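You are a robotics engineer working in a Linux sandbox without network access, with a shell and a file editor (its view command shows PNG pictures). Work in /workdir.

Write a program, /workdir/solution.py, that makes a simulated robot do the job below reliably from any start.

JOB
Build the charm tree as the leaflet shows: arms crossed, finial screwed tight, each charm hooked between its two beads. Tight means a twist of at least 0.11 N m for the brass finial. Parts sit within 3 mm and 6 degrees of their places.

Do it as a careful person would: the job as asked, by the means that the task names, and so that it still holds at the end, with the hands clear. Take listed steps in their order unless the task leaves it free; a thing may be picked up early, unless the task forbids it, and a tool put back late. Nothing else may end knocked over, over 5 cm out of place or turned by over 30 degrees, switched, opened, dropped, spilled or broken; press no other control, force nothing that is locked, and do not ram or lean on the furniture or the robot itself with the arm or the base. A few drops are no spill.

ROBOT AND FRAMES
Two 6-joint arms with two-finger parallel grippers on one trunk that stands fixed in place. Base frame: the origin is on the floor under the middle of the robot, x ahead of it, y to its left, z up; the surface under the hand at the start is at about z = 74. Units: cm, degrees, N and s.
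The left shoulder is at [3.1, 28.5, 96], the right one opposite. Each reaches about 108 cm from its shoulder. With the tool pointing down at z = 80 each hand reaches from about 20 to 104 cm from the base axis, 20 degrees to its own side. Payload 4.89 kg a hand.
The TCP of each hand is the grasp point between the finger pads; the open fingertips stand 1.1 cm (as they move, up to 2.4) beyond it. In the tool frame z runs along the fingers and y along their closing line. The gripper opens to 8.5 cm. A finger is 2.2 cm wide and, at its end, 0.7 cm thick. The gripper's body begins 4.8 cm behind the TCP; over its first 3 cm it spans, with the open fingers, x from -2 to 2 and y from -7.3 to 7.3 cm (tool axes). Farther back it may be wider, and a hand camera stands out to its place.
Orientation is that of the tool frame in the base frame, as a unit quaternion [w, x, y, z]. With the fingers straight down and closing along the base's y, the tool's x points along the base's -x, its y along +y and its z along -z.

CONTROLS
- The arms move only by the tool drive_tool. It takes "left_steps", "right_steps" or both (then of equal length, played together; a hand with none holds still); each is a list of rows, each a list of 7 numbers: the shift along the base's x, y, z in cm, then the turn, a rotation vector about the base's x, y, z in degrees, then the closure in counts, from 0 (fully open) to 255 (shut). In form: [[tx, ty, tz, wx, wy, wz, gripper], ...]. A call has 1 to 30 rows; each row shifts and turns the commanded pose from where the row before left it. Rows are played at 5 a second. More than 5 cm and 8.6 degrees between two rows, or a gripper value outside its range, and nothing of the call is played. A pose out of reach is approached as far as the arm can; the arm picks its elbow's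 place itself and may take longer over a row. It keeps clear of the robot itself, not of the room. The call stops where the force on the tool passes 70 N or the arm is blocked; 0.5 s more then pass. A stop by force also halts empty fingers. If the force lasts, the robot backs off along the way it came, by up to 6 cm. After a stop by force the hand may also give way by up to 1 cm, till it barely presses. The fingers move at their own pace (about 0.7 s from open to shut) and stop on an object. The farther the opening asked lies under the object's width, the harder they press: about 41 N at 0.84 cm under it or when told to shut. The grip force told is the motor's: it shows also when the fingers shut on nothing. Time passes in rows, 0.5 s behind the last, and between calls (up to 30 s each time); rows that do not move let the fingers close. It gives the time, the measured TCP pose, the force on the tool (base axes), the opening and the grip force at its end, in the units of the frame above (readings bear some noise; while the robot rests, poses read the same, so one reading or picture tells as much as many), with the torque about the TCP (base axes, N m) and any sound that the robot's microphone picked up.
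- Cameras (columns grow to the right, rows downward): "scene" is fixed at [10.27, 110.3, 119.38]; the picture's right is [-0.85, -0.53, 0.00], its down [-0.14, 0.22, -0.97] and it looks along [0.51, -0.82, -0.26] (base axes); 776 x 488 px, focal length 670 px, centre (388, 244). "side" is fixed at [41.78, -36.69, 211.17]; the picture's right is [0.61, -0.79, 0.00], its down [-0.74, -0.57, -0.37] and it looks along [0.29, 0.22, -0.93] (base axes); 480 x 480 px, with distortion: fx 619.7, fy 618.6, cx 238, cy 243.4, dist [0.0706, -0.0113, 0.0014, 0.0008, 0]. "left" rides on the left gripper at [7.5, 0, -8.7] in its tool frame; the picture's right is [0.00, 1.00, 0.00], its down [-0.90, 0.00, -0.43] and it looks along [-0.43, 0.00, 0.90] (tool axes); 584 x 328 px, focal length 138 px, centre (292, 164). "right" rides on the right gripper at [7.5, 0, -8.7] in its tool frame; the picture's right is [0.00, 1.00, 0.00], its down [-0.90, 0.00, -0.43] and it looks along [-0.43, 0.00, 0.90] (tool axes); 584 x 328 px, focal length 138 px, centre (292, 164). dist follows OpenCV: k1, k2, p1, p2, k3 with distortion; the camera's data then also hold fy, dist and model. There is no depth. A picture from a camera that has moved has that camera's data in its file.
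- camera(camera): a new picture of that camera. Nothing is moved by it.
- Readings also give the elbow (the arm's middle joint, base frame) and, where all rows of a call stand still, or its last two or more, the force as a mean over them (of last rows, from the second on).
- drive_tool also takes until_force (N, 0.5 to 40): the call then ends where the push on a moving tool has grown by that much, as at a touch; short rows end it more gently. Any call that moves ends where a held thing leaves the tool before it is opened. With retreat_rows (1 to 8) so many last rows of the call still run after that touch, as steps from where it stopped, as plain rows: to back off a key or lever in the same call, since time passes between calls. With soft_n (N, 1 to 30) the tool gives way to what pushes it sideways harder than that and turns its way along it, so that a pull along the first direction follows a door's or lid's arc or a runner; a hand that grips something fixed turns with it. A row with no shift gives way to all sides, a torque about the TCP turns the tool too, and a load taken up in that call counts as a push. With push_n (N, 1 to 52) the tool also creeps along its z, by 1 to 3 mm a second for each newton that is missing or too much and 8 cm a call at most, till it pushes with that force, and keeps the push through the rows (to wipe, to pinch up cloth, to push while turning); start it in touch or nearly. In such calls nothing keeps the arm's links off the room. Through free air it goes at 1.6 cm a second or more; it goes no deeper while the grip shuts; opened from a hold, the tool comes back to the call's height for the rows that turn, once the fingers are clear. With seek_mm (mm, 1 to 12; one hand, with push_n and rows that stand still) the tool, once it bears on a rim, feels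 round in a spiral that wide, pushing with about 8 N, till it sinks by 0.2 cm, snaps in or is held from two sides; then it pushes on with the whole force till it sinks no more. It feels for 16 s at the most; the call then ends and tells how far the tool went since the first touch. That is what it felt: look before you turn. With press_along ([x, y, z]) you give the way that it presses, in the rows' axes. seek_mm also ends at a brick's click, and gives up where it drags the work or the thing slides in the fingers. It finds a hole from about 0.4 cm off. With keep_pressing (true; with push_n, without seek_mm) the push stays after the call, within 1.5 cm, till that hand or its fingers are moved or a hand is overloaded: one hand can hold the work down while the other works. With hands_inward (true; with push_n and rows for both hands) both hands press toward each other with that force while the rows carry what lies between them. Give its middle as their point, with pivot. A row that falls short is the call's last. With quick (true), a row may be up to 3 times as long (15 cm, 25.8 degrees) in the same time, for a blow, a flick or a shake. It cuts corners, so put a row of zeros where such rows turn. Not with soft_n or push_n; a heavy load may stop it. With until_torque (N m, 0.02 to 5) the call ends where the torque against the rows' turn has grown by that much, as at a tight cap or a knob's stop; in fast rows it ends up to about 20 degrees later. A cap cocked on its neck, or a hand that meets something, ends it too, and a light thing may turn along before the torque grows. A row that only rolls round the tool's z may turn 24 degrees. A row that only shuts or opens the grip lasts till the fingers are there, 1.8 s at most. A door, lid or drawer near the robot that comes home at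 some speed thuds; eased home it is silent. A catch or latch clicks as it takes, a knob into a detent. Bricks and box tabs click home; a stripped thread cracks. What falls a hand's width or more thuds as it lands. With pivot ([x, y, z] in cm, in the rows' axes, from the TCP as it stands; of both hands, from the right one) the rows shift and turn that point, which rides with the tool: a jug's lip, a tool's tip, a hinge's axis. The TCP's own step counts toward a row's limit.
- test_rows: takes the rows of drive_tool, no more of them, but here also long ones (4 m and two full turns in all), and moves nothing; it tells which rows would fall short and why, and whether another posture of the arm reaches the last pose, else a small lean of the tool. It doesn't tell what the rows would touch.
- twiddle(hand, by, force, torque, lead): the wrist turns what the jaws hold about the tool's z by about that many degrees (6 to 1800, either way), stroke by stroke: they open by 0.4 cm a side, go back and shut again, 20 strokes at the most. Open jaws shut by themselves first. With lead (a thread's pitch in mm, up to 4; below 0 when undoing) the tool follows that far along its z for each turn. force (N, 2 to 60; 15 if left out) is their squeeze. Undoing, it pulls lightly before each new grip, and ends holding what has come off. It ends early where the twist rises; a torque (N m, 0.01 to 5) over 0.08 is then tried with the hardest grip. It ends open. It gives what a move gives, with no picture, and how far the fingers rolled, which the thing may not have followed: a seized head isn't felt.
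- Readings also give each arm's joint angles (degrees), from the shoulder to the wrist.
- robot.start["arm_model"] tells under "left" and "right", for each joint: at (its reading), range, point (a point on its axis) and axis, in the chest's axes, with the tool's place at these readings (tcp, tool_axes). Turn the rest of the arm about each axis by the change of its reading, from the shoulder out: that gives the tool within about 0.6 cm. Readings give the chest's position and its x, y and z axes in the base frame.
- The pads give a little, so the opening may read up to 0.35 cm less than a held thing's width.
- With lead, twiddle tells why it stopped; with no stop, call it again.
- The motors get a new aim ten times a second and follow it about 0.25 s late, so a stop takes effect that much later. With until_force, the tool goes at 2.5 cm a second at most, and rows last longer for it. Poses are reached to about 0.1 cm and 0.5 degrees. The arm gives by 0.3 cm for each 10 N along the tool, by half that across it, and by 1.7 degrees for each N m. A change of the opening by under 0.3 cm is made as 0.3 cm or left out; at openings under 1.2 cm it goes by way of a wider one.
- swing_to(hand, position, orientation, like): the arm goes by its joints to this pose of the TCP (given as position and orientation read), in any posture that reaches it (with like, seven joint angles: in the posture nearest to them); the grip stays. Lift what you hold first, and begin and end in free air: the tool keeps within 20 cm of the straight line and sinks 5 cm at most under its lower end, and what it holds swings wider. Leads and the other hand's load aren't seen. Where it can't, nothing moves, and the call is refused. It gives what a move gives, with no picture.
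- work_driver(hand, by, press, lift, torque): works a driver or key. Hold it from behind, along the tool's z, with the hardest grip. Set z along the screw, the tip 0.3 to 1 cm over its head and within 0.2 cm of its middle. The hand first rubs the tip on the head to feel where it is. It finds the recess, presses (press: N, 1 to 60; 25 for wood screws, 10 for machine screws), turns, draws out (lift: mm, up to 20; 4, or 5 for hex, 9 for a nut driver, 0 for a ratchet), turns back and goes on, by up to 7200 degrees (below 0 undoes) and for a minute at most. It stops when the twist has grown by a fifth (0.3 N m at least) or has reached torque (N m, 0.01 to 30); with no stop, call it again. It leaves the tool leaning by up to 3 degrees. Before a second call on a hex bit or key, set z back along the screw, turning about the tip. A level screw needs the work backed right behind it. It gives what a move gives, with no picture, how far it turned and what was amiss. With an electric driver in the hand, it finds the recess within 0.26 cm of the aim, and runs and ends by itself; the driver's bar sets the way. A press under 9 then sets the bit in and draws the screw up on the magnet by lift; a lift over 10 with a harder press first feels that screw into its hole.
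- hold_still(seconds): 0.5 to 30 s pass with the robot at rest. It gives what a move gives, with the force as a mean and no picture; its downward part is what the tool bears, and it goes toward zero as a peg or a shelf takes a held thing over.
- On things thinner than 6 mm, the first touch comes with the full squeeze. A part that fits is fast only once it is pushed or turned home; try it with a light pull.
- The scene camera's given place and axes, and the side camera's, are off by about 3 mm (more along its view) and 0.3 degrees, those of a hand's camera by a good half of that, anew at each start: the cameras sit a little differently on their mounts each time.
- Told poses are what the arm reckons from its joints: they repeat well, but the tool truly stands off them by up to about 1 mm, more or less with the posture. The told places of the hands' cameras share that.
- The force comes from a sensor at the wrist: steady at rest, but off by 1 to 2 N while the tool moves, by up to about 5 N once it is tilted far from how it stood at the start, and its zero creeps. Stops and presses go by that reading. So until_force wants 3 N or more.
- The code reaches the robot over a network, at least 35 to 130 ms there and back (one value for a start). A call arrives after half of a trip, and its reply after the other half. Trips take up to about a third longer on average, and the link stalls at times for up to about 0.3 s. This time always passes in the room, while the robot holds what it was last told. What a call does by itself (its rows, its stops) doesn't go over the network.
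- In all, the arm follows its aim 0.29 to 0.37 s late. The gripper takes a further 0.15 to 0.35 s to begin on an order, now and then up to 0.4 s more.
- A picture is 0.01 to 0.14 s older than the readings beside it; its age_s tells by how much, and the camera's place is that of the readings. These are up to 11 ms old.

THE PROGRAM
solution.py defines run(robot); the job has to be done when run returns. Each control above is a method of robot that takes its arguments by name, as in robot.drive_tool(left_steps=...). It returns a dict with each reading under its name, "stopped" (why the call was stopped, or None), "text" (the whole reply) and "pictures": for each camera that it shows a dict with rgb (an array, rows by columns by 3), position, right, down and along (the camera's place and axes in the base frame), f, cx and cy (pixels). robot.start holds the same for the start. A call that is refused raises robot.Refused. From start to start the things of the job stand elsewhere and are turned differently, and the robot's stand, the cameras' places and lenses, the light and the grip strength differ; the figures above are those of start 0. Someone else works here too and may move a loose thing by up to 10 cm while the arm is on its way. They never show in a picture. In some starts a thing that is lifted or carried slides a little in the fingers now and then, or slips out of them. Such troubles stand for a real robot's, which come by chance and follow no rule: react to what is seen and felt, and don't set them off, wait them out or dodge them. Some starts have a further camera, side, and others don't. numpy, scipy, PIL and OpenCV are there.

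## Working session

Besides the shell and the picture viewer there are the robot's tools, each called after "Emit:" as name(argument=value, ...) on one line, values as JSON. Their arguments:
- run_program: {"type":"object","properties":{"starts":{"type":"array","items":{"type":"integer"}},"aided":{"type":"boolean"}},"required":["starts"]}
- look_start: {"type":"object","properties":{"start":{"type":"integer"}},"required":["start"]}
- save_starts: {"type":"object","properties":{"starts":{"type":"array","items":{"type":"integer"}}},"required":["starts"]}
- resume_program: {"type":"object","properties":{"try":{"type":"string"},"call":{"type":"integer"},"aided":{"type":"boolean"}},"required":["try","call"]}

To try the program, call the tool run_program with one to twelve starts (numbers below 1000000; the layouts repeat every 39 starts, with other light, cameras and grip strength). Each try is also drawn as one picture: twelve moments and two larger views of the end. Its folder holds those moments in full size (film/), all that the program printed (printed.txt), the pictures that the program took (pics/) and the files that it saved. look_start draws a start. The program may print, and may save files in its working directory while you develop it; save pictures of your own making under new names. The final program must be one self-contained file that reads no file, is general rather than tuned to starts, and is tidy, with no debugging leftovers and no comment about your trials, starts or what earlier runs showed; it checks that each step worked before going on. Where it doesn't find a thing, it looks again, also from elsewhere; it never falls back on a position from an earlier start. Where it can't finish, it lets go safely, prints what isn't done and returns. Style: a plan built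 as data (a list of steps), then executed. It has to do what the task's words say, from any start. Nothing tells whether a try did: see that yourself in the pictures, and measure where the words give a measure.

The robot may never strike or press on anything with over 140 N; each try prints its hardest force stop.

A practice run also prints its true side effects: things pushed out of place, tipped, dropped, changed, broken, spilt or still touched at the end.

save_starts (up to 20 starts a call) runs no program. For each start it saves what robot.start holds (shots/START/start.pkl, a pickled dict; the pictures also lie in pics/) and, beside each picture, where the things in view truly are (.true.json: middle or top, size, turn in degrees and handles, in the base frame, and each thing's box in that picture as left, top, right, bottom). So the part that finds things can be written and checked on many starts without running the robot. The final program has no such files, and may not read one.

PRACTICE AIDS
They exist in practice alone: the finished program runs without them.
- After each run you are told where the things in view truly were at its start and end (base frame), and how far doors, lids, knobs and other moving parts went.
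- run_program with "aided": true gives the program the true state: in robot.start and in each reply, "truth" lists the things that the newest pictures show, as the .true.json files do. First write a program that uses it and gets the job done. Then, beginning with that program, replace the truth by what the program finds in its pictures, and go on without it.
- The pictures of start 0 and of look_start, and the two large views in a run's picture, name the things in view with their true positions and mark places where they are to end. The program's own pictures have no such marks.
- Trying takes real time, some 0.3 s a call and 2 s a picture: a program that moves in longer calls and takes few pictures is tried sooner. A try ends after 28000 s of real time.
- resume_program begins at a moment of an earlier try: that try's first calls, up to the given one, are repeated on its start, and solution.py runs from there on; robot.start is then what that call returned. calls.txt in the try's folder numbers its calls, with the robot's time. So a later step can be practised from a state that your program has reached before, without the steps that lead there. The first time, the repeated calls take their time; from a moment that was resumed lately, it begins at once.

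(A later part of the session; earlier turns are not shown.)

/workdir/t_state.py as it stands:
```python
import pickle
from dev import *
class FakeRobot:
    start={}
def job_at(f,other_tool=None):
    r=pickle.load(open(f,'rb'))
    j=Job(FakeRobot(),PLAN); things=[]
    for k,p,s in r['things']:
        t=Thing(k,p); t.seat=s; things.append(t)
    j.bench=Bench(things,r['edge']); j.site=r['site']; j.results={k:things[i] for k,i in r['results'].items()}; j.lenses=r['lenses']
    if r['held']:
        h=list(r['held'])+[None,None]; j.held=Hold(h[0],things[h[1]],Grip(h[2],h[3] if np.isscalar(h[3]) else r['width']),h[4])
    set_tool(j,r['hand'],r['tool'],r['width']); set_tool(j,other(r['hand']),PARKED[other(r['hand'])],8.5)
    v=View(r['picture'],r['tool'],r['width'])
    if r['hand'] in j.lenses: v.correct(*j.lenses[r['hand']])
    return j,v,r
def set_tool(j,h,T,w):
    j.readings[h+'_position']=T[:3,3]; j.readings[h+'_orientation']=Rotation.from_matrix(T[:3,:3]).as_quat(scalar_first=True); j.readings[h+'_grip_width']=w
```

```bash
cd /workdir && wc -l solution.py src/* && cmp solution.py keep/final_025.py && echo same
```

```text
  1898 solution.py
    90 src/a_head.py
   253 src/b_parts.py
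   192 src/c_arm.py
   242 src/d_bench.py
   259 src/e_view.py
   227 src/f_find.py
   130 src/g_robot.py
   459 src/h_job.py
    46 src/y_plan.py
    63 src/z_drop.py
    32 src/z_fault.py
    79 src/z_rec.py
     6 src/z_survey.py
  3976 total
same
```

```bash
cd /workdir && ls && ls -t runs 2>/dev/null | head; cat t_sim.py
```

```text
body.py
build.py
dev.py
ed.py
edges.json
explib.py
keep
lib.py
pics
runs
shots
show.py
solution.py
src
start0
study.py
t1.py
t2.py
t_across.py
t_along.py
t_any.py
t_bias.py
t_cal.py
t_close.py
t_cover.py
t_drop.py
t_end.py
t_find.py
t_fing.py
t_flip.py
t_gauge.py
t_loose.py
t_marg.py
t_marg2.py
t_mast2034.py
t_moves.py
t_ov.py
t_prof.py
t_prof2.py
t_replay.py
t_scores.py
t_seek.py
t_sheet2034.py
t_show.py
t_sim.py
t_site.py
t_sites.py
t_span.py
t_state.py
t_stats.py
t_stops.py
t_tmp.py
t_truth.py
t_why.py
t_zoom.py
tools.py
v
025_start3030
025_start3009
025_start3005
025_start3035
025_start3020
025_start3031
025_start3003
025_start3023
025_start3036
025_start3013
# the planner alone, on true (and jittered) layouts, with a robot that only follows its rows
from t_state import *
import time,sys,io,contextlib
np.set_printoptions(precision=1,suppress=True,linewidth=200)
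class Fake:
    class Refused(Exception): pass
    def __init__(s):
        s.T={'left':shift(64.5,15.76,105)@DOWN,'right':shift(60.65,-38.77,109)@DOWN}; s.w=dict.fromkeys(HANDS,8.5); s.rows=0; s.start=s.reply(); s.job=None
    def reply(s,stopped=None):
        r={'stopped':stopped}
        for h in HANDS:
            r[h+'_position']=s.T[h][:3,3]; r[h+'_orientation']=Rotation.from_matrix(s.T[h][:3,:3]).as_quat(scalar_first=True); r[h+'_grip_width']=s.w[h]
        return r
    def drive_tool(s,**k):
        h='left' if 'left_steps' in k else 'right'
        for row in k[h+'_steps']:
            assert norm(row[:3])<=5 and norm(row[3:6])<=8.6
            s.T[h]=stepped(s.T[h],np.array(row[:6])); s.rows+=1
            if np.isnan(ARMS[h].joints(s.T[h],11)).any(): s.job.notes.add('reach '+s.job.undone()[0].name)
            s.watch(h)
            s.w[h]=max(WIDE_OPEN-WIDTH_PER_COUNT*row[6],s.job.taking if row[6]==SHUT else 0)
        return s.reply()
    def watch(s,h):
        j=s.job
        if j.site is None: return
        a=ARMS[h].joints(s.T[h],12)
        if np.isnan(a).any(): return
        load=j.held.thing.balls(inv(j.held.grip.pose)) if j.holds(h) else None
        if s.T[h][0,3]>80: s.leaf=min(s.leaf,s.clear(h,a,load))
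        if load is not None and j.held.thing.kind!='foot': s.xs.append(s.T[h][0,3]-j.bench.edge)
    def clear(s,h,a,load):
        b=gripper_boxes(s.w[h]); c=np.array([list(product(x[0:2],(-x[3],x[3]),x[4:6])) for x in b]).reshape(-1,3)
        B=np.vstack([np.c_[place(s.T[h],c),np.zeros(len(c))],ARMS[h].shape(a)[1][0]]+([np.c_[place(s.T[h],load[:,:3]),load[:,3]]] if load is not None else []))
        return apart(B,s.leaflet)
    def twiddle(s,**k): return s.reply('torque asked for')
class Sim(Job):
    def look(s,hand): return None
    def locate(s,*a,**k): pass
    def gauge_grip(s,v): pass
    def seen_in_hand(s,v,guess,*a): return 1,guess
    def survey(s):
        for hand, x, y, z, tilt in LOOKOUTS: s.go(hand, shift(x, y, z) @ turn(y=-tilt) @ DOWN); s.open(hand)
    def take(s,tr):
        s.taking=tr.grip.width; s.costs.append(tr.cost); return super().take(tr)
    def set_down(s,goals):
        t=s.held.thing; super().set_down(goals)
        if t.kind=='foot': rng=np.random.default_rng(s.seed); t.pose=shift(*rng.normal(0,.2,2))@t.pose@turn(z=rng.normal(0,1.2))
    def sink(s,goal,way):
        s.slide(s.held.hand,s.tool_for(on_way(goal,way[-1]))); return True
def jitter(b,rng,size):
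    groups=[[t] for t in b.things if t.kind in('foot','arm','spacer','finial')]+[b.all('mast')+b.all('mast block'),b.all('charm block')+[t for t in b.things if t.kind.endswith('charm')]]
    mover=groups[rng.integers(5)]
    for g in groups:
        old=[t.pose for t in g]; c=old[0][:3,3]
        for _ in range(50):
            d=rng.normal(0,size,2) if g is not mover else (lambda a,r:r*np.array([np.cos(a),np.sin(a)]))(rng.uniform(0,7),rng.uniform(5,10))
            M=shift(*d)@shift(*c)@turn(z=rng.normal(0,4*size))@shift(*-c)
            for t,p in zip(g,old): t.pose=M@p
            B=np.vstack([t.balls() for t in g])
            if apart(B,b.balls(g))>(1.5 if g is mover else 3) and (B[:,0]-B[:,3]).min()>b.edge+1 and g[0].pose[0,3]<108.5 and norm(g[0].pose[:2,3]-(6,42))<107+100*('charm' in g[0].kind): break
        else:
            for t,p in zip(g,old): t.pose=p
def make(s):
    b=layout(s)
    if s>=39: jitter(b,np.random.default_rng(s),2.5)
    r=Fake(); j=Sim(r,PLAN); r.job=j; j.bench=b; j.notes=set(); j.costs=[]; j.taking=0; j.seed=s
    t=pickle.load(open('v/leaflets.pkl','rb'))[s%39]; F=shift(*t['centre'])@turn(z=t['yaw'])
    r.leaflet=np.array([(*place(F,(u,9.65*w,13.25*w)),0) for u in np.linspace(-21,21,29) for w in np.linspace(-1,1,23)]); r.leaf=99; r.xs=[]
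    return j
if __name__=='__main__':
  for s in eval(sys.argv[1]):
    j=make(s); t0=time.time(); out=io.StringIO()
    with contextlib.redirect_stdout(out): j.carry_out()
    print(s,'OK' if not j.undone() else 'FAIL','%.0fs'%(time.time()-t0),'rows',j.robot.rows,'takes',len(j.costs),'max %.1f'%max(j.costs+[0]),'charms',np.array(j.costs[-8:]),'flips',sum(abs(step_between(j.results[p.name].seat,p.seat)[5])>90 for p in PLAN if p.kind and 'charm' in p.kind and p.name in j.results),None if j.site is None else np.r_[j.site[:2,3],round(heading(j.site))],'leaf %.1f'%j.robot.leaf,'risk %.3f'%np.mean(0.5*np.exp(-np.maximum(j.robot.xs,-3)/5)),j.notes or '',dict(Counter(out.getvalue().splitlines())) or '',flush=True)
```

```bash
cd /workdir && cat src/a_head.py src/b_parts.py src/c_arm.py
```

```text
"""Build the charm tree: foot, mast, crossed arms with the spacer between them, finial and eight charms.

The parts are found by fitting solid models to the pictures of the two hand cameras. Grips and paths
are chosen against a model of the arms and of everything seen on the table. PLAN, at the end of the
file, lists the steps; each is checked before the next begins. Units are cm, degrees, N and N m.
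"""
import heapq
from collections import Counter, namedtuple
from contextlib import suppress
from dataclasses import dataclass
from itertools import islice, product

import cv2
import numpy as np
from numpy.linalg import inv, norm
from scipy.sparse.csgraph import dijkstra
from scipy.spatial.distance import cdist
from scipy.spatial.transform import Rotation

TABLE = 74.0
HANDS = ('left', 'right')


def other(hand):
    return HANDS[hand == 'left']


class Setback(Exception):
    """A step did not go as meant, and has to be begun anew."""


# ---------------------------------------------------------------------------------------------------
# Poses, as 4 x 4 matrices
# ---------------------------------------------------------------------------------------------------

def shift(x=0.0, y=0.0, z=0.0):
    pose = np.eye(4)
    pose[:3, 3] = x, y, z
    return pose


def turn(x=0.0, y=0.0, z=0.0):
    """The turn by a rotation vector."""
    pose = np.eye(4)
    pose[:3, :3] = cv2.Rodrigues(np.radians([x, y, z]))[0]
    return pose


def place(pose, points):
    """Points given in the frame of a pose, in the frame that the pose is given in."""
    return np.asarray(points) @ pose[:3, :3].T + pose[:3, 3]


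def heading(pose):
    return np.degrees(np.arctan2(pose[1, 0], pose[0, 0]))


def angle(a, b):
    return np.degrees(np.arccos(np.clip(np.dot(a, b) / (norm(a) * norm(b)), -1, 1)))


def lean(pose):
    return angle(pose[:3, 2], (0, 0, 1))


def gap(a, b):
    return norm(a[:3, 3] - b[:3, 3])


def step_between(a, b):
    """The shift and the rotation vector, in base axes, that take pose a to pose b."""
    rotation = Rotation.from_matrix(b[:3, :3] @ a[:3, :3].T)
    return np.r_[b[:3, 3] - a[:3, 3], rotation.as_rotvec(degrees=True)]


def stepped(pose, step):
    """The pose after a shift and a turn about its own origin."""
    moved = turn(*step[3:]) @ pose
    moved[:3, 3] = pose[:3, 3] + step[:3]
    return moved


def line(a, b, stride, swing=7.0):
    """Poses on the straight way from a to b, without a, at most a stride and a swing apart."""
    step = step_between(a, b)
    count = int(np.ceil(max(norm(step[:3]) / stride, norm(step[3:]) / swing, 1e-6)))
    return [stepped(a, step * (k + 1) / count) for k in range(count)]


DOWN = turn(y=180)


# ---------------------------------------------------------------------------------------------------
# The parts. Each has its z upward when it stands; its origin is at the middle of its underside,
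# a charm's at the middle of its hook's loop, which opens toward x.
# ---------------------------------------------------------------------------------------------------

Solid = namedtuple('Solid', 'colour points flat')
Rest = namedtuple('Rest', 'pose yaws')
Grip = namedtuple('Grip', 'pose width cost askew', defaults=(0, 0))

FINGERTIP = 2.35
GAPS = (5.6, 11.2)
SQUARE, AROUND = range(0, 360, 90), range(0, 360, 15)
FROM_THE_SIDE = ((90, 0.75), (75, 0.5), (60, 0.3), (45, 0.1))     # tilts and insets that suit a part lying flat


@dataclass
class Model:
    solids: list            # its looks, as convex solids; flat ones are drawn under all others
    balls: np.ndarray       # the room that it takes
    marks: list             # (colour, point) pairs by which it is first spotted
    rests: list             # the ways it may be found on the table, the usual one first
    turns: tuple = (0,)     # the turns about its z that leave it the same
    grips: list = ()        # the grips with which it can be built in
    rescues: list = ()      # further grips, only for setting it right after a fall
    stands: list = ()       # the poses over the table in which it may be let go, the best first
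    flip: np.ndarray = None  # the turn end over end that leaves it the same, if there is one
    slack: float = 1.0      # how far it can slide in the fingers and still be held

    @property
    def middle(self):
        return np.mean([point for _, point in self.marks], axis=0)


def box(colour, x, y, z, flat=False):
    """A box of half sizes, or of ranges, along each axis."""
    ranges = [(-size, size) if np.isscalar(size) else size for size in (x, y, z)]
    return Solid(colour, np.array(list(product(*ranges)), float), flat)


def lathe(colour, profile, pose=np.eye(4), flat=False, sides=16):
    """A convex solid turned about z from (radius, height) pairs."""
    around = np.arange(sides) * 2 * np.pi / sides
    rings = [np.c_[r * np.cos(around), r * np.sin(around), np.full(sides, z)] for r, z in profile]
    return Solid(colour, place(pose, np.vstack(rings)), flat)


def band(colour, path, thickness, width):
    """A strip bent along a path of (x, z) points, as a list of solids."""
    solids = []
    for a, b in zip(np.array(path[:-1]), np.array(path[1:])):
        side = np.array([a[1] - b[1], b[0] - a[0]]) * thickness / 2 / norm(b - a)
        corners = [(x, y * width / 2, z) for x, z in (a + side, a - side, b + side, b - side) for y in (-1, 1)]
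        solids.append(Solid(colour, np.array(corners), False))
    return solids


def chain(start, end, radius, spacing=None):
    """Balls (x, y, z, radius) in a row, which stand for a shape when room is checked."""
    count = int(np.ceil(norm(np.subtract(end, start)) / (spacing or 1.2 * radius))) + 1
    return np.c_[np.linspace(start, end, count), np.full(count, radius)]


def ring(reach, height, radius, count):
    around = (np.arange(count) + 0.5) * 2 * np.pi / count
    return np.c_[reach * np.cos(around), reach * np.sin(around), np.full(count, height), np.full(count, radius)]


def slab(x, y, height):
    r = height / 2
    return np.vstack([chain((u, r - y, r), (u, y - r, r), r, 2.2) for u in np.linspace(r - x, x - r, int(x) - 1)])


def grips_at(height, width, yaws, tilts, inset, ideal=0, cost=0):
    """Grips on a part's axis, tilted about the closing line; a tilt over 0 brings the camera low.

    The middle of the fingertips lies inset beyond the point of the axis at the given height.
    """
    return [Grip(shift(z=height) @ turn(z=yaw) @ turn(y=-tilt) @ DOWN @ shift(z=inset - FINGERTIP), width,
                 cost + abs(abs(tilt) - ideal) / 30) for yaw, tilt in product(yaws, tilts)]


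def grips_to(low, width, yaws, tilts, inset=0.85, **liking):
    """Grips in which the pads reach down to the height low."""
    slopes = np.radians(np.abs(tilts))
    heights = low + inset * np.cos(slopes) + 1.1 * np.sin(slopes)
    return [grip for height, tilt in zip(heights, tilts)
            for grip in grips_at(height, width, yaws, [tilt], inset, **liking)]


def both_ways(*tilts):
    return [side * tilt for tilt in tilts for side in (1, -1)]


def lying(height, middle, yaws, tipped=90):
    """The rest of a part on its side, with the given point of its axis over the origin."""
    return Rest(shift(z=height) @ turn(y=tipped) @ shift(z=-middle), yaws)


def foot_model():
    solids = [lathe('dark', [(7.2, 0), (7.2, 1.0), (6.2, 1.6)], flat=True, sides=40),
              lathe('gold', [(5.95, 1.61)], flat=True, sides=40),
              lathe('dark', [(5.65, 1.62)], flat=True, sides=40),
              box('dark', 2, 2, (1.6, 3.6), flat=True)]
    balls = np.vstack([ring(6.4, 0.8, 0.85, 32), ring(4.2, 0.7, 0.95, 12), ring(1.4, 2.5, 1.15, 4)])
    marks = [('dark', (x, y, 1.0)) for x, y, _, _ in np.vstack([ring(6.5, 0, 0, 12), ring(3.5, 0, 0, 6)])]
    return Model(solids, balls, marks, [Rest(np.eye(4), (0,))], SQUARE,
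                 grips_to(2.0, 4.0, SQUARE, [0] + both_ways(20, 35)), stands=[np.eye(4)])


def mast_model():
    shaft, post = np.linspace(1.9, 14.4, 5), np.linspace(14.4, 21.05, 6)
    solids = [box('wood', 0.7, 0.7, (0, 1.8), flat=True), lathe('gold', [(0.3, 21.05), (0.3, 22.3)], sides=8)]
    solids += [box('red', 1, 1, ends) for ends in zip(shaft, shaft[1:])]
    solids += [box('wood', 0.5, 0.5, ends) for ends in zip(post, post[1:])]
    balls = np.vstack([chain((0, 0, 1.0), (0, 0, 13.3), 1.1), chain((0, 0, 14.8), (0, 0, 21.7), 0.6)])
    marks = [('red', (0, 0, z)) for z in np.linspace(2.5, 14, 8)] + [('wood', (0, 0, z)) for z in (16, 18, 20)]
    grips = [grip for low in (7.5, 9.5) for grip in grips_to(low, 2.0, SQUARE, (50, 60, 70, 80), 1.9, ideal=45)]
    grips += [grip._replace(askew=askew, cost=grip.cost + abs(askew) / 12) for askew in [0] + both_ways(10, 17)
              for grip in grips_to(9.0, 2.0, SQUARE, (55, 62, 70), ideal=60, cost=2)]
    grips += [grip for tilt, inset in FROM_THE_SIDE
              for grip in grips_at(9.5, 2.0, SQUARE, both_ways(tilt), inset, 75, 4)]
    rescues = [grip for height, (tilt, inset) in product((3.5, 6.5, 9.5, 12.5), FROM_THE_SIDE)
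               for grip in grips_at(height, 2.0, SQUARE, both_ways(tilt, 180 - tilt), inset, 90, 5)]
    flat = lying(1.0, 10, range(0, 360, 6))
    return Model(solids, balls, marks, [Rest(shift(z=0.7), (0,)), flat], SQUARE, grips, rescues,
                 [shift(z=height) @ flat.pose @ turn(z=yaw) for height in (0, 1.5) for yaw in SQUARE], slack=5.0)


def arm_model():
    solids = [box('dark', 1.3, 1.3, (0, 1.4))]
    beads = [middle + side for middle in GAPS for side in (-0.9, 0.9)]
    for way in (-90, 90):
        axis = shift(z=0.7) @ turn(y=way)
        solids += [lathe('gold', [(0.45, b - 0.45), (0.65, b - 0.15), (0.65, b + 0.15), (0.45, b + 0.45)], axis)
                   for b in beads]
        solids += [lathe('dark', [(0.4, start), (0.4, end - 0.45)], axis)
                   for start, end in zip([1.3] + [b + 0.45 for b in beads], beads)]
    balls = np.vstack([chain((-12, 0, 0.7), (12, 0, 0.7), 0.62, 0.9), ring(0.9, 0.7, 0.7, 4)])
    marks = [('gold', (side * b, 0, 0.7)) for b in beads for side in (-1, 1)]
    marks += [('dark', (side * x, y, 0.7)) for side in (-1, 1)
              for x, y in ((0.8, 0.8), (0.8, -0.8), (2.2, 0), (3.4, 0), (8.4, 0))]
    rescues = grips_to(0.6, 2.6, (0, 180), [0] + both_ways(20, 35), cost=3)
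    rescues += [Grip(shift(along, 0, 0.7) @ turn(x=roll) @ grip.pose, grip.width, 4 + abs(along) / 3 + abs(roll) / 90)
                for along, roll in product(both_ways(2.8, 8.4), range(-75, 76, 15))
                for grip in grips_at(0, 0.8, (0, 180), [0] + both_ways(25), 0.5)]
    stands = [np.eye(4)] + [shift(z=1.7) @ turn(x=roll) @ shift(z=-0.7) for roll in both_ways(20, 40)]
    return Model(solids, balls, marks, [Rest(np.eye(4), range(0, 180, 3))], (0, 180),
                 grips_to(0.2, 2.6, (0, 180), [0] + both_ways(20, 35)), rescues, stands, shift(z=1.4) @ DOWN)


def spacer_model():
    solids = [lathe('red', [(1.0, 0), (1.2, 0.25), (1.2, 3.75), (1.0, 4.0)])]
    marks = [('red', (0, 0, z)) for z in (0.4, 1.4, 2.6, 3.4)]
    grips = grips_to(1.0, 2.4, AROUND, [0, -50, -60, -70] + both_ways(20, 35), 1.1)
    grips += [grip for tilt, inset in FROM_THE_SIDE
              for grip in grips_at(2.4, 2.4, (0, 180), both_ways(tilt), inset + 0.2, 60, 3)]
    rescues = [Grip(shift(z=2) @ turn(x=90) @ grip.pose, grip.width, 6)
               for grip in grips_at(0, 4.0, (0, 180), range(-180, 180, 15), 0.3)]
    return Model(solids, chain((0, 0, 1.1), (0, 0, 2.9), 1.2), marks,
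                 [Rest(np.eye(4), (0,)), lying(1.2, 2, range(0, 180, 15))], AROUND, grips, rescues,
                 [np.eye(4)], shift(z=4) @ DOWN, 2.5)


def finial_model():
    solids = [lathe('gold', [(1.1, 0), (1.42, 0.3), (1.48, 0.6), (1.49, 1.55), (1.2, 2.1), (0.52, 2.7)], sides=24),
              lathe('gold', [(0.52, 2.7), (0.05, 3.4)], sides=8)]
    balls = np.array([(0, 0, 1.2, 1.45), (0, 0, 2.8, 0.5)])
    marks = [('gold', (x, y, z)) for x, y, z, _ in ring(0.8, 0.8, 0, 4)] + [('gold', (0, 0, 2.3))]
    grips = grips_to(0.25, 2.95, AROUND, [0, -50, -60, -70] + both_ways(20, 35))
    grips += grips_at(1.1, 2.95, (0, 180), both_ways(70, 80, 90, 100), 0.7, 80, 3)
    rescues = grips_at(1.1, 2.95, (0, 180), both_ways(115, 130, 145, 160, 175), 0.7, 130, 5)
    return Model(solids, balls, marks, [Rest(np.eye(4), (0,)), lying(1.1, 1.7, range(0, 360, 30), 128)], AROUND,
                 grips, rescues, [np.eye(4)] + [shift(z=0.55) @ turn(y=tilt) for tilt in both_ways(30)])


def charm_model(colour, pouch):
    loop = [(-0.87 * np.cos(a), 0.87 * np.sin(a)) for a in np.linspace(0, np.pi, 6)]
    solids = band('gold', [(0, -3.5), (0, -2.6), (-0.87, -1.15)] + loop + [(0.87, -0.3)], 0.2, 0.7)
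    solids += [lathe('red', [(0.62, -10.0), (0.42, -7.5)], flat=True, sides=8)]
    if pouch:
        solids += [lathe(colour, [(0.8, -7.6), (1.6, -7.1), (2.0, -6.1), (1.75, -5.1), (0.7, -3.9)]),
                   lathe(colour, [(0.7, -3.9), (1.05, -3.2)])]
    else:
        up = np.linspace(-1.35, 1.35, 8)
        solids += [lathe(colour, zip(1.9 * np.cos(up), 1.9 * np.sin(up) - 5.5))]
    belly, girth = (-5.9, 4.0) if pouch else (-5.5, 3.8)
    balls = np.vstack([[(0, 0, 0, 0.95), (-0.4, 0, -1.7, 0.6), (0, 0, -3.2, 0.9), (0, 0, belly, girth / 2)],
                       chain((0, 0, -9.4), (0, 0, -8.2), 0.6)])
    marks = [(colour, (x, y, z)) for x, y, z, _ in ring(1.1, -5.7, 0, 6)] + [(colour, (0, 0, -4.6))]
    rests = [Rest(shift(z=height), (0,)) for height in (10.4, 10.0, 13.0)] + [lying(1.9, belly, (0, 90))]
    return Model(solids, balls, marks, rests, (0,), grips_to(-0.9, 1.9, (90, 270), [0] + both_ways(10, 20, 30)),
                 stands=[shift(z=10.0)])


def block_model(x, y, height):
    marks = [('wood', (u, v, height)) for u, v in product((0.6 - x, 0, x - 0.6), np.linspace(0.6 - y, y - 0.6, 5))]
    return Model([box('wood', x, y, (0, height), flat=True)], slab(x, y, height), marks,
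                 [Rest(np.eye(4), range(0, 90 if x == y else 180, 4))])


CHARMS = {'yellow': True, 'red': False, 'green': True, 'blue': False}
MODELS = {'foot': foot_model(), 'mast': mast_model(), 'arm': arm_model(), 'spacer': spacer_model(),
          'finial': finial_model(), 'mast block': block_model(3.5, 3.5, 2.6), 'charm block': block_model(6.5, 13, 3.0),
          **{colour + ' charm': charm_model(colour, pouch) for colour, pouch in CHARMS.items()}}
STOCK = {'foot': 1, 'mast': 1, **{colour + ' charm': 2 for colour in ('green', 'blue', 'red', 'yellow')},
         'arm': 2, 'charm block': 1, 'mast block': 1, 'spacer': 1, 'finial': 1}


class Thing:
    """A part or block that has been seen; seat is its pose on the tree once it is built in."""

    def __init__(self, kind, pose, seat=None):
        self.kind, self.model, self.pose, self.seat = kind, MODELS[kind], pose, seat

    def balls(self, pose=None):
        balls = self.model.balls
        return np.c_[place(self.pose if pose is None else pose, balls[:, :3]), balls[:, 3]]

    def middle(self):
        return place(self.pose, self.model.middle)

    def rescues(self):
        """Grips for setting it right after a fall; a charm is then taken by its round body, from any side."""
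        if not self.kind.endswith('charm'):
            return self.model.rescues
        *belly, radius = max(self.balls(), key=lambda ball: ball[3])
        level = inv(self.pose) @ shift(*belly) @ turn(z=heading(self.pose @ turn(y=90)))
        pivot, grips = shift(z=FINGERTIP - 0.9), []
        for grip in grips_at(0, 2 * radius, AROUND, [0] + both_ways(15, 30, 45, 60, 72), 0.9, 30, 2):
            for roll in (0, 12, -12):
                pose = level @ grip.pose @ pivot @ turn(x=roll) @ inv(pivot)
                if abs(pose[2, 1]) < 0.55:
                    grips.append(Grip(pose, grip.width, grip.cost + abs(roll) / 10 + 2 * abs(pose[2, 1])))
        return grips

    def unlikeness(self, a, b):
        """How far its shape in one pose stands off its shape in another."""
        return cdist(self.balls(a), self.balls(b)).min(1).max()

    def settle(self, within):
        """Of the poses in which it looks the same, take the one nearest to a rest; that very rest if it is near."""
        turns = range(360) if self.model.turns is AROUND else self.model.turns
        ends = [np.eye(4)] + [self.model.flip] * (self.model.flip is not None)
        options = []
        for end, yaw, rest in product(ends, turns, self.model.rests):
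            pose = self.pose @ end @ turn(z=yaw)
            ground = pose @ inv(rest.pose)
            level = shift(*ground[:2, 3], TABLE) @ turn(z=heading(ground)) @ rest.pose
            options.append((lean(ground) + abs(ground[2, 3] - TABLE), pose, level))
        _, pose, level = min(options, key=lambda option: option[0])
        self.pose = level if self.unlikeness(pose, level) < within else pose


# ---------------------------------------------------------------------------------------------------
# The robot's arms: joints, room, and paths
# ---------------------------------------------------------------------------------------------------

SHOULDER = np.array([6.0, 42.0, 96.0])
UPPER_ARM, FOREARM, SIDESTEP, WRIST, TOOL = 42.5, 39.2, 13.4, 10.0, 24.2
JOINT_LOW = np.array([-100, -80, 12, -55, 18, -168])
JOINT_HIGH = np.array([100, 105, 150, 262, 162, 168])
JOINT_TRAVEL = np.array([1.3, 1.2, 0.8, 0.5, 0.45, 0.2])
WIDE_BERTH, NARROW_BERTH = 2.5, 0.8
WIDE_OPEN, CAMERA = 8.52, (7.5, 0, -8.7)


def fingertip(width):
    """How far the fingertips stand beyond the TCP at an opening."""
    return np.sqrt(5.715 ** 2 - (width / 2 - 0.51) ** 2) - 3.26


def gripper_boxes(width):
    """The gripper's half toward the tool's y: rows of x, y and z ranges and the room each box needs."""
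    tip, face = fingertip(width), width / 2
    return np.array([(-1.1, 1.1, face, face + 0.75, tip - 2.0, tip, 0.0),
                     (-1.35, 1.35, face, face + 1.3, tip - 3.6, tip - 2.0, 0.0),
                     (-2.0, 2.0, face, face + 3.2, -4.85, tip - 3.6, 0.2),
                     (-2.0, 2.0, -1.0, min(face + 4.3, 7.3), -6.3, -4.85, 0.0),
                     (-2.0, 2.0, -1.0, 7.3, -10.0, -6.3, 0.3),
                     (-5.3, -3.0, -1.0, 2.0, -11.8, -8.0, 0.1),
                     (6.2, 9.9, -1.0, 1.5, -11.8, -8.0, 0.5),
                     (3.0, 7.0, -1.0, 0.7, -14.0, -10.0, 0.5)])


class Arm:
    """One arm. Its six joints are reckoned as the left arm's; the right arm is its mirror image."""

    def __init__(self, hand):
        self.mirror = np.diag([1.0, 1.0 if hand == 'left' else -1.0, 1.0, 1.0])

    def joints(self, poses, slack=0):
        """The joint angles for each tool pose; a row of NaN where it is out of reach."""
        poses = self.mirror @ np.reshape(poses, (-1, 4, 4)) @ self.mirror
        x, z = poses[:, :3, 0], poses[:, :3, 2]
        centre = poses[:, :3, 3] - TOOL * z - SHOULDER
        with np.errstate(invalid='ignore', divide='ignore'):
            swing = np.arctan2(centre[:, 1], centre[:, 0]) + np.arcsin(SIDESTEP / norm(centre[:, :2], axis=1))
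            ahead, aside = self.plane(swing)
            bend = np.arccos(-(z * aside).sum(1))
            link = np.cross(z, aside) / np.sin(bend)[:, None]
            pitch = np.arctan2((link * ahead).sum(1), link[:, 2])
            out, up = (centre * ahead).sum(1) - WRIST * np.sin(pitch), centre[:, 2] - WRIST * np.cos(pitch)
            elbow = np.arccos((out ** 2 + up ** 2 - UPPER_ARM ** 2 - FOREARM ** 2) / (2 * UPPER_ARM * FOREARM))
            lift = np.arctan2(out, up) - np.arctan2(FOREARM * np.sin(elbow), UPPER_ARM + FOREARM * np.cos(elbow))
            roll = np.arctan2((x * np.cross(z, link)).sum(1), -(x * link).sum(1))
            angles = np.degrees(np.c_[-swing, lift, elbow, lift + elbow - pitch + np.pi / 2, bend, roll])
            angles[:, 3] = (angles[:, 3] + 80) % 360 - 80
            angles[~((angles >= JOINT_LOW - slack) & (angles <= JOINT_HIGH + slack)).all(1)] = np.nan
        return angles

    def reaches(self, poses):
        return not np.isnan(self.joints(poses)).any()

    @staticmethod
    def plane(swing):
        zero = np.zeros_like(swing)
        return np.c_[np.cos(swing), np.sin(swing), zero], np.c_[-np.sin(swing), np.cos(swing), zero]

    def shape(self, angles):
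        """For each row of joint angles, the tool pose and balls that cover the links, shoulder first."""
        swing, lift, elbow, wrist, bend, roll = np.radians(np.reshape(angles, (-1, 6))).T
        ahead, aside = self.plane(-swing)

        def way(pitch):
            return ahead * np.sin(pitch)[:, None] + np.outer(np.cos(pitch), (0, 0, 1))

        pitch = lift + elbow - wrist + np.pi / 2
        link = way(pitch)
        z = way(pitch + np.pi / 2) * np.sin(bend)[:, None] - aside * np.cos(bend)[:, None]
        x = np.cross(z, link) * np.sin(roll)[:, None] - link * np.cos(roll)[:, None]
        knee = SHOULDER + UPPER_ARM * way(lift)
        first = knee + FOREARM * way(lift + elbow)
        second = first - SIDESTEP * aside
        centre = second + WRIST * link
        poses = np.tile(np.eye(4), (len(z), 1, 1))
        poses[:, :3] = np.stack([x, np.cross(z, x), z, centre + TOOL * z], axis=2)
        links = [(SHOULDER - SIDESTEP * aside, knee - SIDESTEP * aside, 6.5, 6), (knee, first, 5.5, 8),
                 (first + 2 * aside, second, 5.0, 4), (second - 2 * link, centre + 2 * link, 5.0, 4),
                 (centre - 2 * z, centre + (TOOL - 12.5) * z, 4.2, 5)]
        balls = np.stack([np.c_[a + (b - a) * share, np.full(len(z), radius)]
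                          for a, b, radius, count in links for share in np.linspace(0, 1, count)], axis=1)
        return self.mirror @ poses @ self.mirror, balls @ self.mirror

    def balls(self, pose):
        """The whole arm with its gripper, as something for the other arm to keep clear of."""
        tool = np.array([(0, 0, -2, 7.0), (0, 0, -8, 8.5), (8, 0, -10, 4.5)])
        links = np.nan_to_num(self.shape(self.joints(pose, 12))[1][0])
        return np.vstack([links + (0, 0, 0, 2.0), np.c_[place(pose, tool[:, :3]), tool[:, 3]]])

    def room(self, angles, width, obstacles, edge, load=None):
        """The spare room at each row of joint angles; under 0, something would be touched.

        The table begins at x = edge. A load is given as balls in the tool's frame.
        """
        poses, links = self.shape(angles)
        boxes = gripper_boxes(width)
        low, high, need = boxes[:, 0:6:2], boxes[:, 1:6:2], boxes[:, 6]
        corners = np.array([list(product(b[0:2], (-b[3], b[3]), b[4:6])) for b in boxes])
        heights = np.einsum('nk,bck->nbc', poses[:, 2, :3], corners).min(2) + poses[:, 2, 3:] - TABLE
        spare = np.minimum((heights[:, 2:] - 1.0).min(1), 12 * heights[:, :2].min(1))
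        beside = np.maximum(edge - links[..., 0], 0)
        spare = np.minimum(spare, (np.hypot(beside, np.maximum(links[..., 2] - TABLE, 0)) - links[..., 3]).min(1) - 1.5)
        for k, (pose, link) in enumerate(zip(poses, links)):
            local = (np.vstack([obstacles, link[:14]])[:, :3] - pose[:3, 3]) @ pose[:3, :3]
            radii = np.r_[obstacles[:, 3], link[:14, 3] + 1.5]
            near = norm(local - (0, 0, -6), axis=1) < radii + 15
            if near.any():
                points = local[near, None]
                points[..., 1] = abs(points[..., 1])
                outside = norm(np.maximum(np.maximum(low - points, points - high), 0), axis=2)
                spare[k] = min(spare[k], (outside - radii[near, None] - need).min())
            spare[k] = min(spare[k], apart(link[6:], obstacles) - 1.0)
            if load is not None:
                carried = np.c_[place(pose, load[:, :3]), load[:, 3]]
                spare[k] = min(spare[k], apart(carried, obstacles), 1.0 + (carried[:, 2] - carried[:, 3]).min() - TABLE)
        return spare

    def waypoints(self, start, goal, ends, scattered):
        """Postures to go by: over and behind both ends, on a grid between them, and some scattered near them."""
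        poses = [shift(z=up) @ pose @ shift(z=-back) for pose in (start, goal)
                 for up, back in product((0, 3, 6, 10, 14, 19, 25), (0, 5)) if up or back]
        way = goal[:2, 3] - start[:2, 3]
        low, high = sorted((start[1, 3], goal[1, 3]))
        for x, y, z in product(range(50, 100, 8), np.arange(low - 16, high + 17, 8), range(90, 120, 8)):
            share = np.clip(((x, y) - start[:2, 3]) @ way / (way @ way + 1), 0, 1)
            poses.append(self.shape(ends[0] + share * (ends[1] - ends[0]))[0][0])
            poses[-1][:3, 3] = x, y, z
        steps = np.random.default_rng(0).normal(0, 1, (scattered, 6)) * (7, 7, 6, 10, 10, 15) + (0, 0, 2, 0, 0, 0)
        poses += [stepped(pose, step) for pose in (start, goal) for step in steps]
        angles = self.joints(poses)
        return angles[~np.isnan(angles[:, 0])]

    def route(self, start, goal, width, obstacles, edge, load=None, scattered=0):
        """A short, clear way from start to goal, as legs of tool poses; None if there is none.

        It keeps a wide berth where it can, and a load over the table. Legs are checked only once
        the shortest way leads through them.
        """
        ends = self.joints([start, goal], 12)
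        if np.isnan(ends).any():
            return None
        at_ends = self.room(ends, width, obstacles, edge, load)

        def penalties(angles):
            places = self.shape(angles)[0][:, :3, 3]
            far = cdist(places, [start[:3, 3], goal[:3, 3]])
            wanted = np.minimum((at_ends - 0.25 + 0.15 * far).min(1), WIDE_BERTH)
            needed = np.minimum((at_ends - 0.25 + 0.03 * far).min(1), NARROW_BERTH)
            spare = self.room(angles, width, obstacles, edge, load)
            overhang = np.maximum(edge + 6 - places[:, 0], 0) * (load is not None)
            return np.where(spare < needed, np.inf, 4 * np.maximum(wanted - spare, 0) + overhang)

        def leg(a, b):
            return np.linspace(stops[a], stops[b], int(lengths[a, b] / 1.2) + 2)

        stops = self.waypoints(start, goal, ends, scattered)
        stops = np.vstack([ends, stops[np.isfinite(penalties(stops))]])
        lengths = cdist(stops * JOINT_TRAVEL, stops * JOINT_TRAVEL)
        costs, checked, best, best_cost = lengths + 5, set(), None, np.inf
        for effort in range(1500):
            (_, least, *_), before = dijkstra(costs, indices=0, return_predecessors=True)
            if least + effort / 8 >= best_cost:
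                break
            path = [1]
            while path[0]:
                path.insert(0, before[path[0]])
            pairs = list(zip(path, path[1:]))
            for pair in set(pairs) - checked:
                costs[pair] += penalties(leg(*pair)).sum()
            checked.update(pairs)
            if sum(costs[pair] for pair in pairs) < best_cost:
                best, best_cost = pairs, sum(costs[pair] for pair in pairs)
        if best:
            return [self.shape(leg(*pair))[0] for pair in best]
        return None if scattered else self.route(start, goal, width, obstacles, edge, load, 200)


def apart(a, b):
    """The least distance between two sets of balls."""
    return (cdist(a[:, :3], b[:, :3]) - a[:, 3:] - b[:, 3]).min()


ARMS = {hand: Arm(hand) for hand in HANDS}
```

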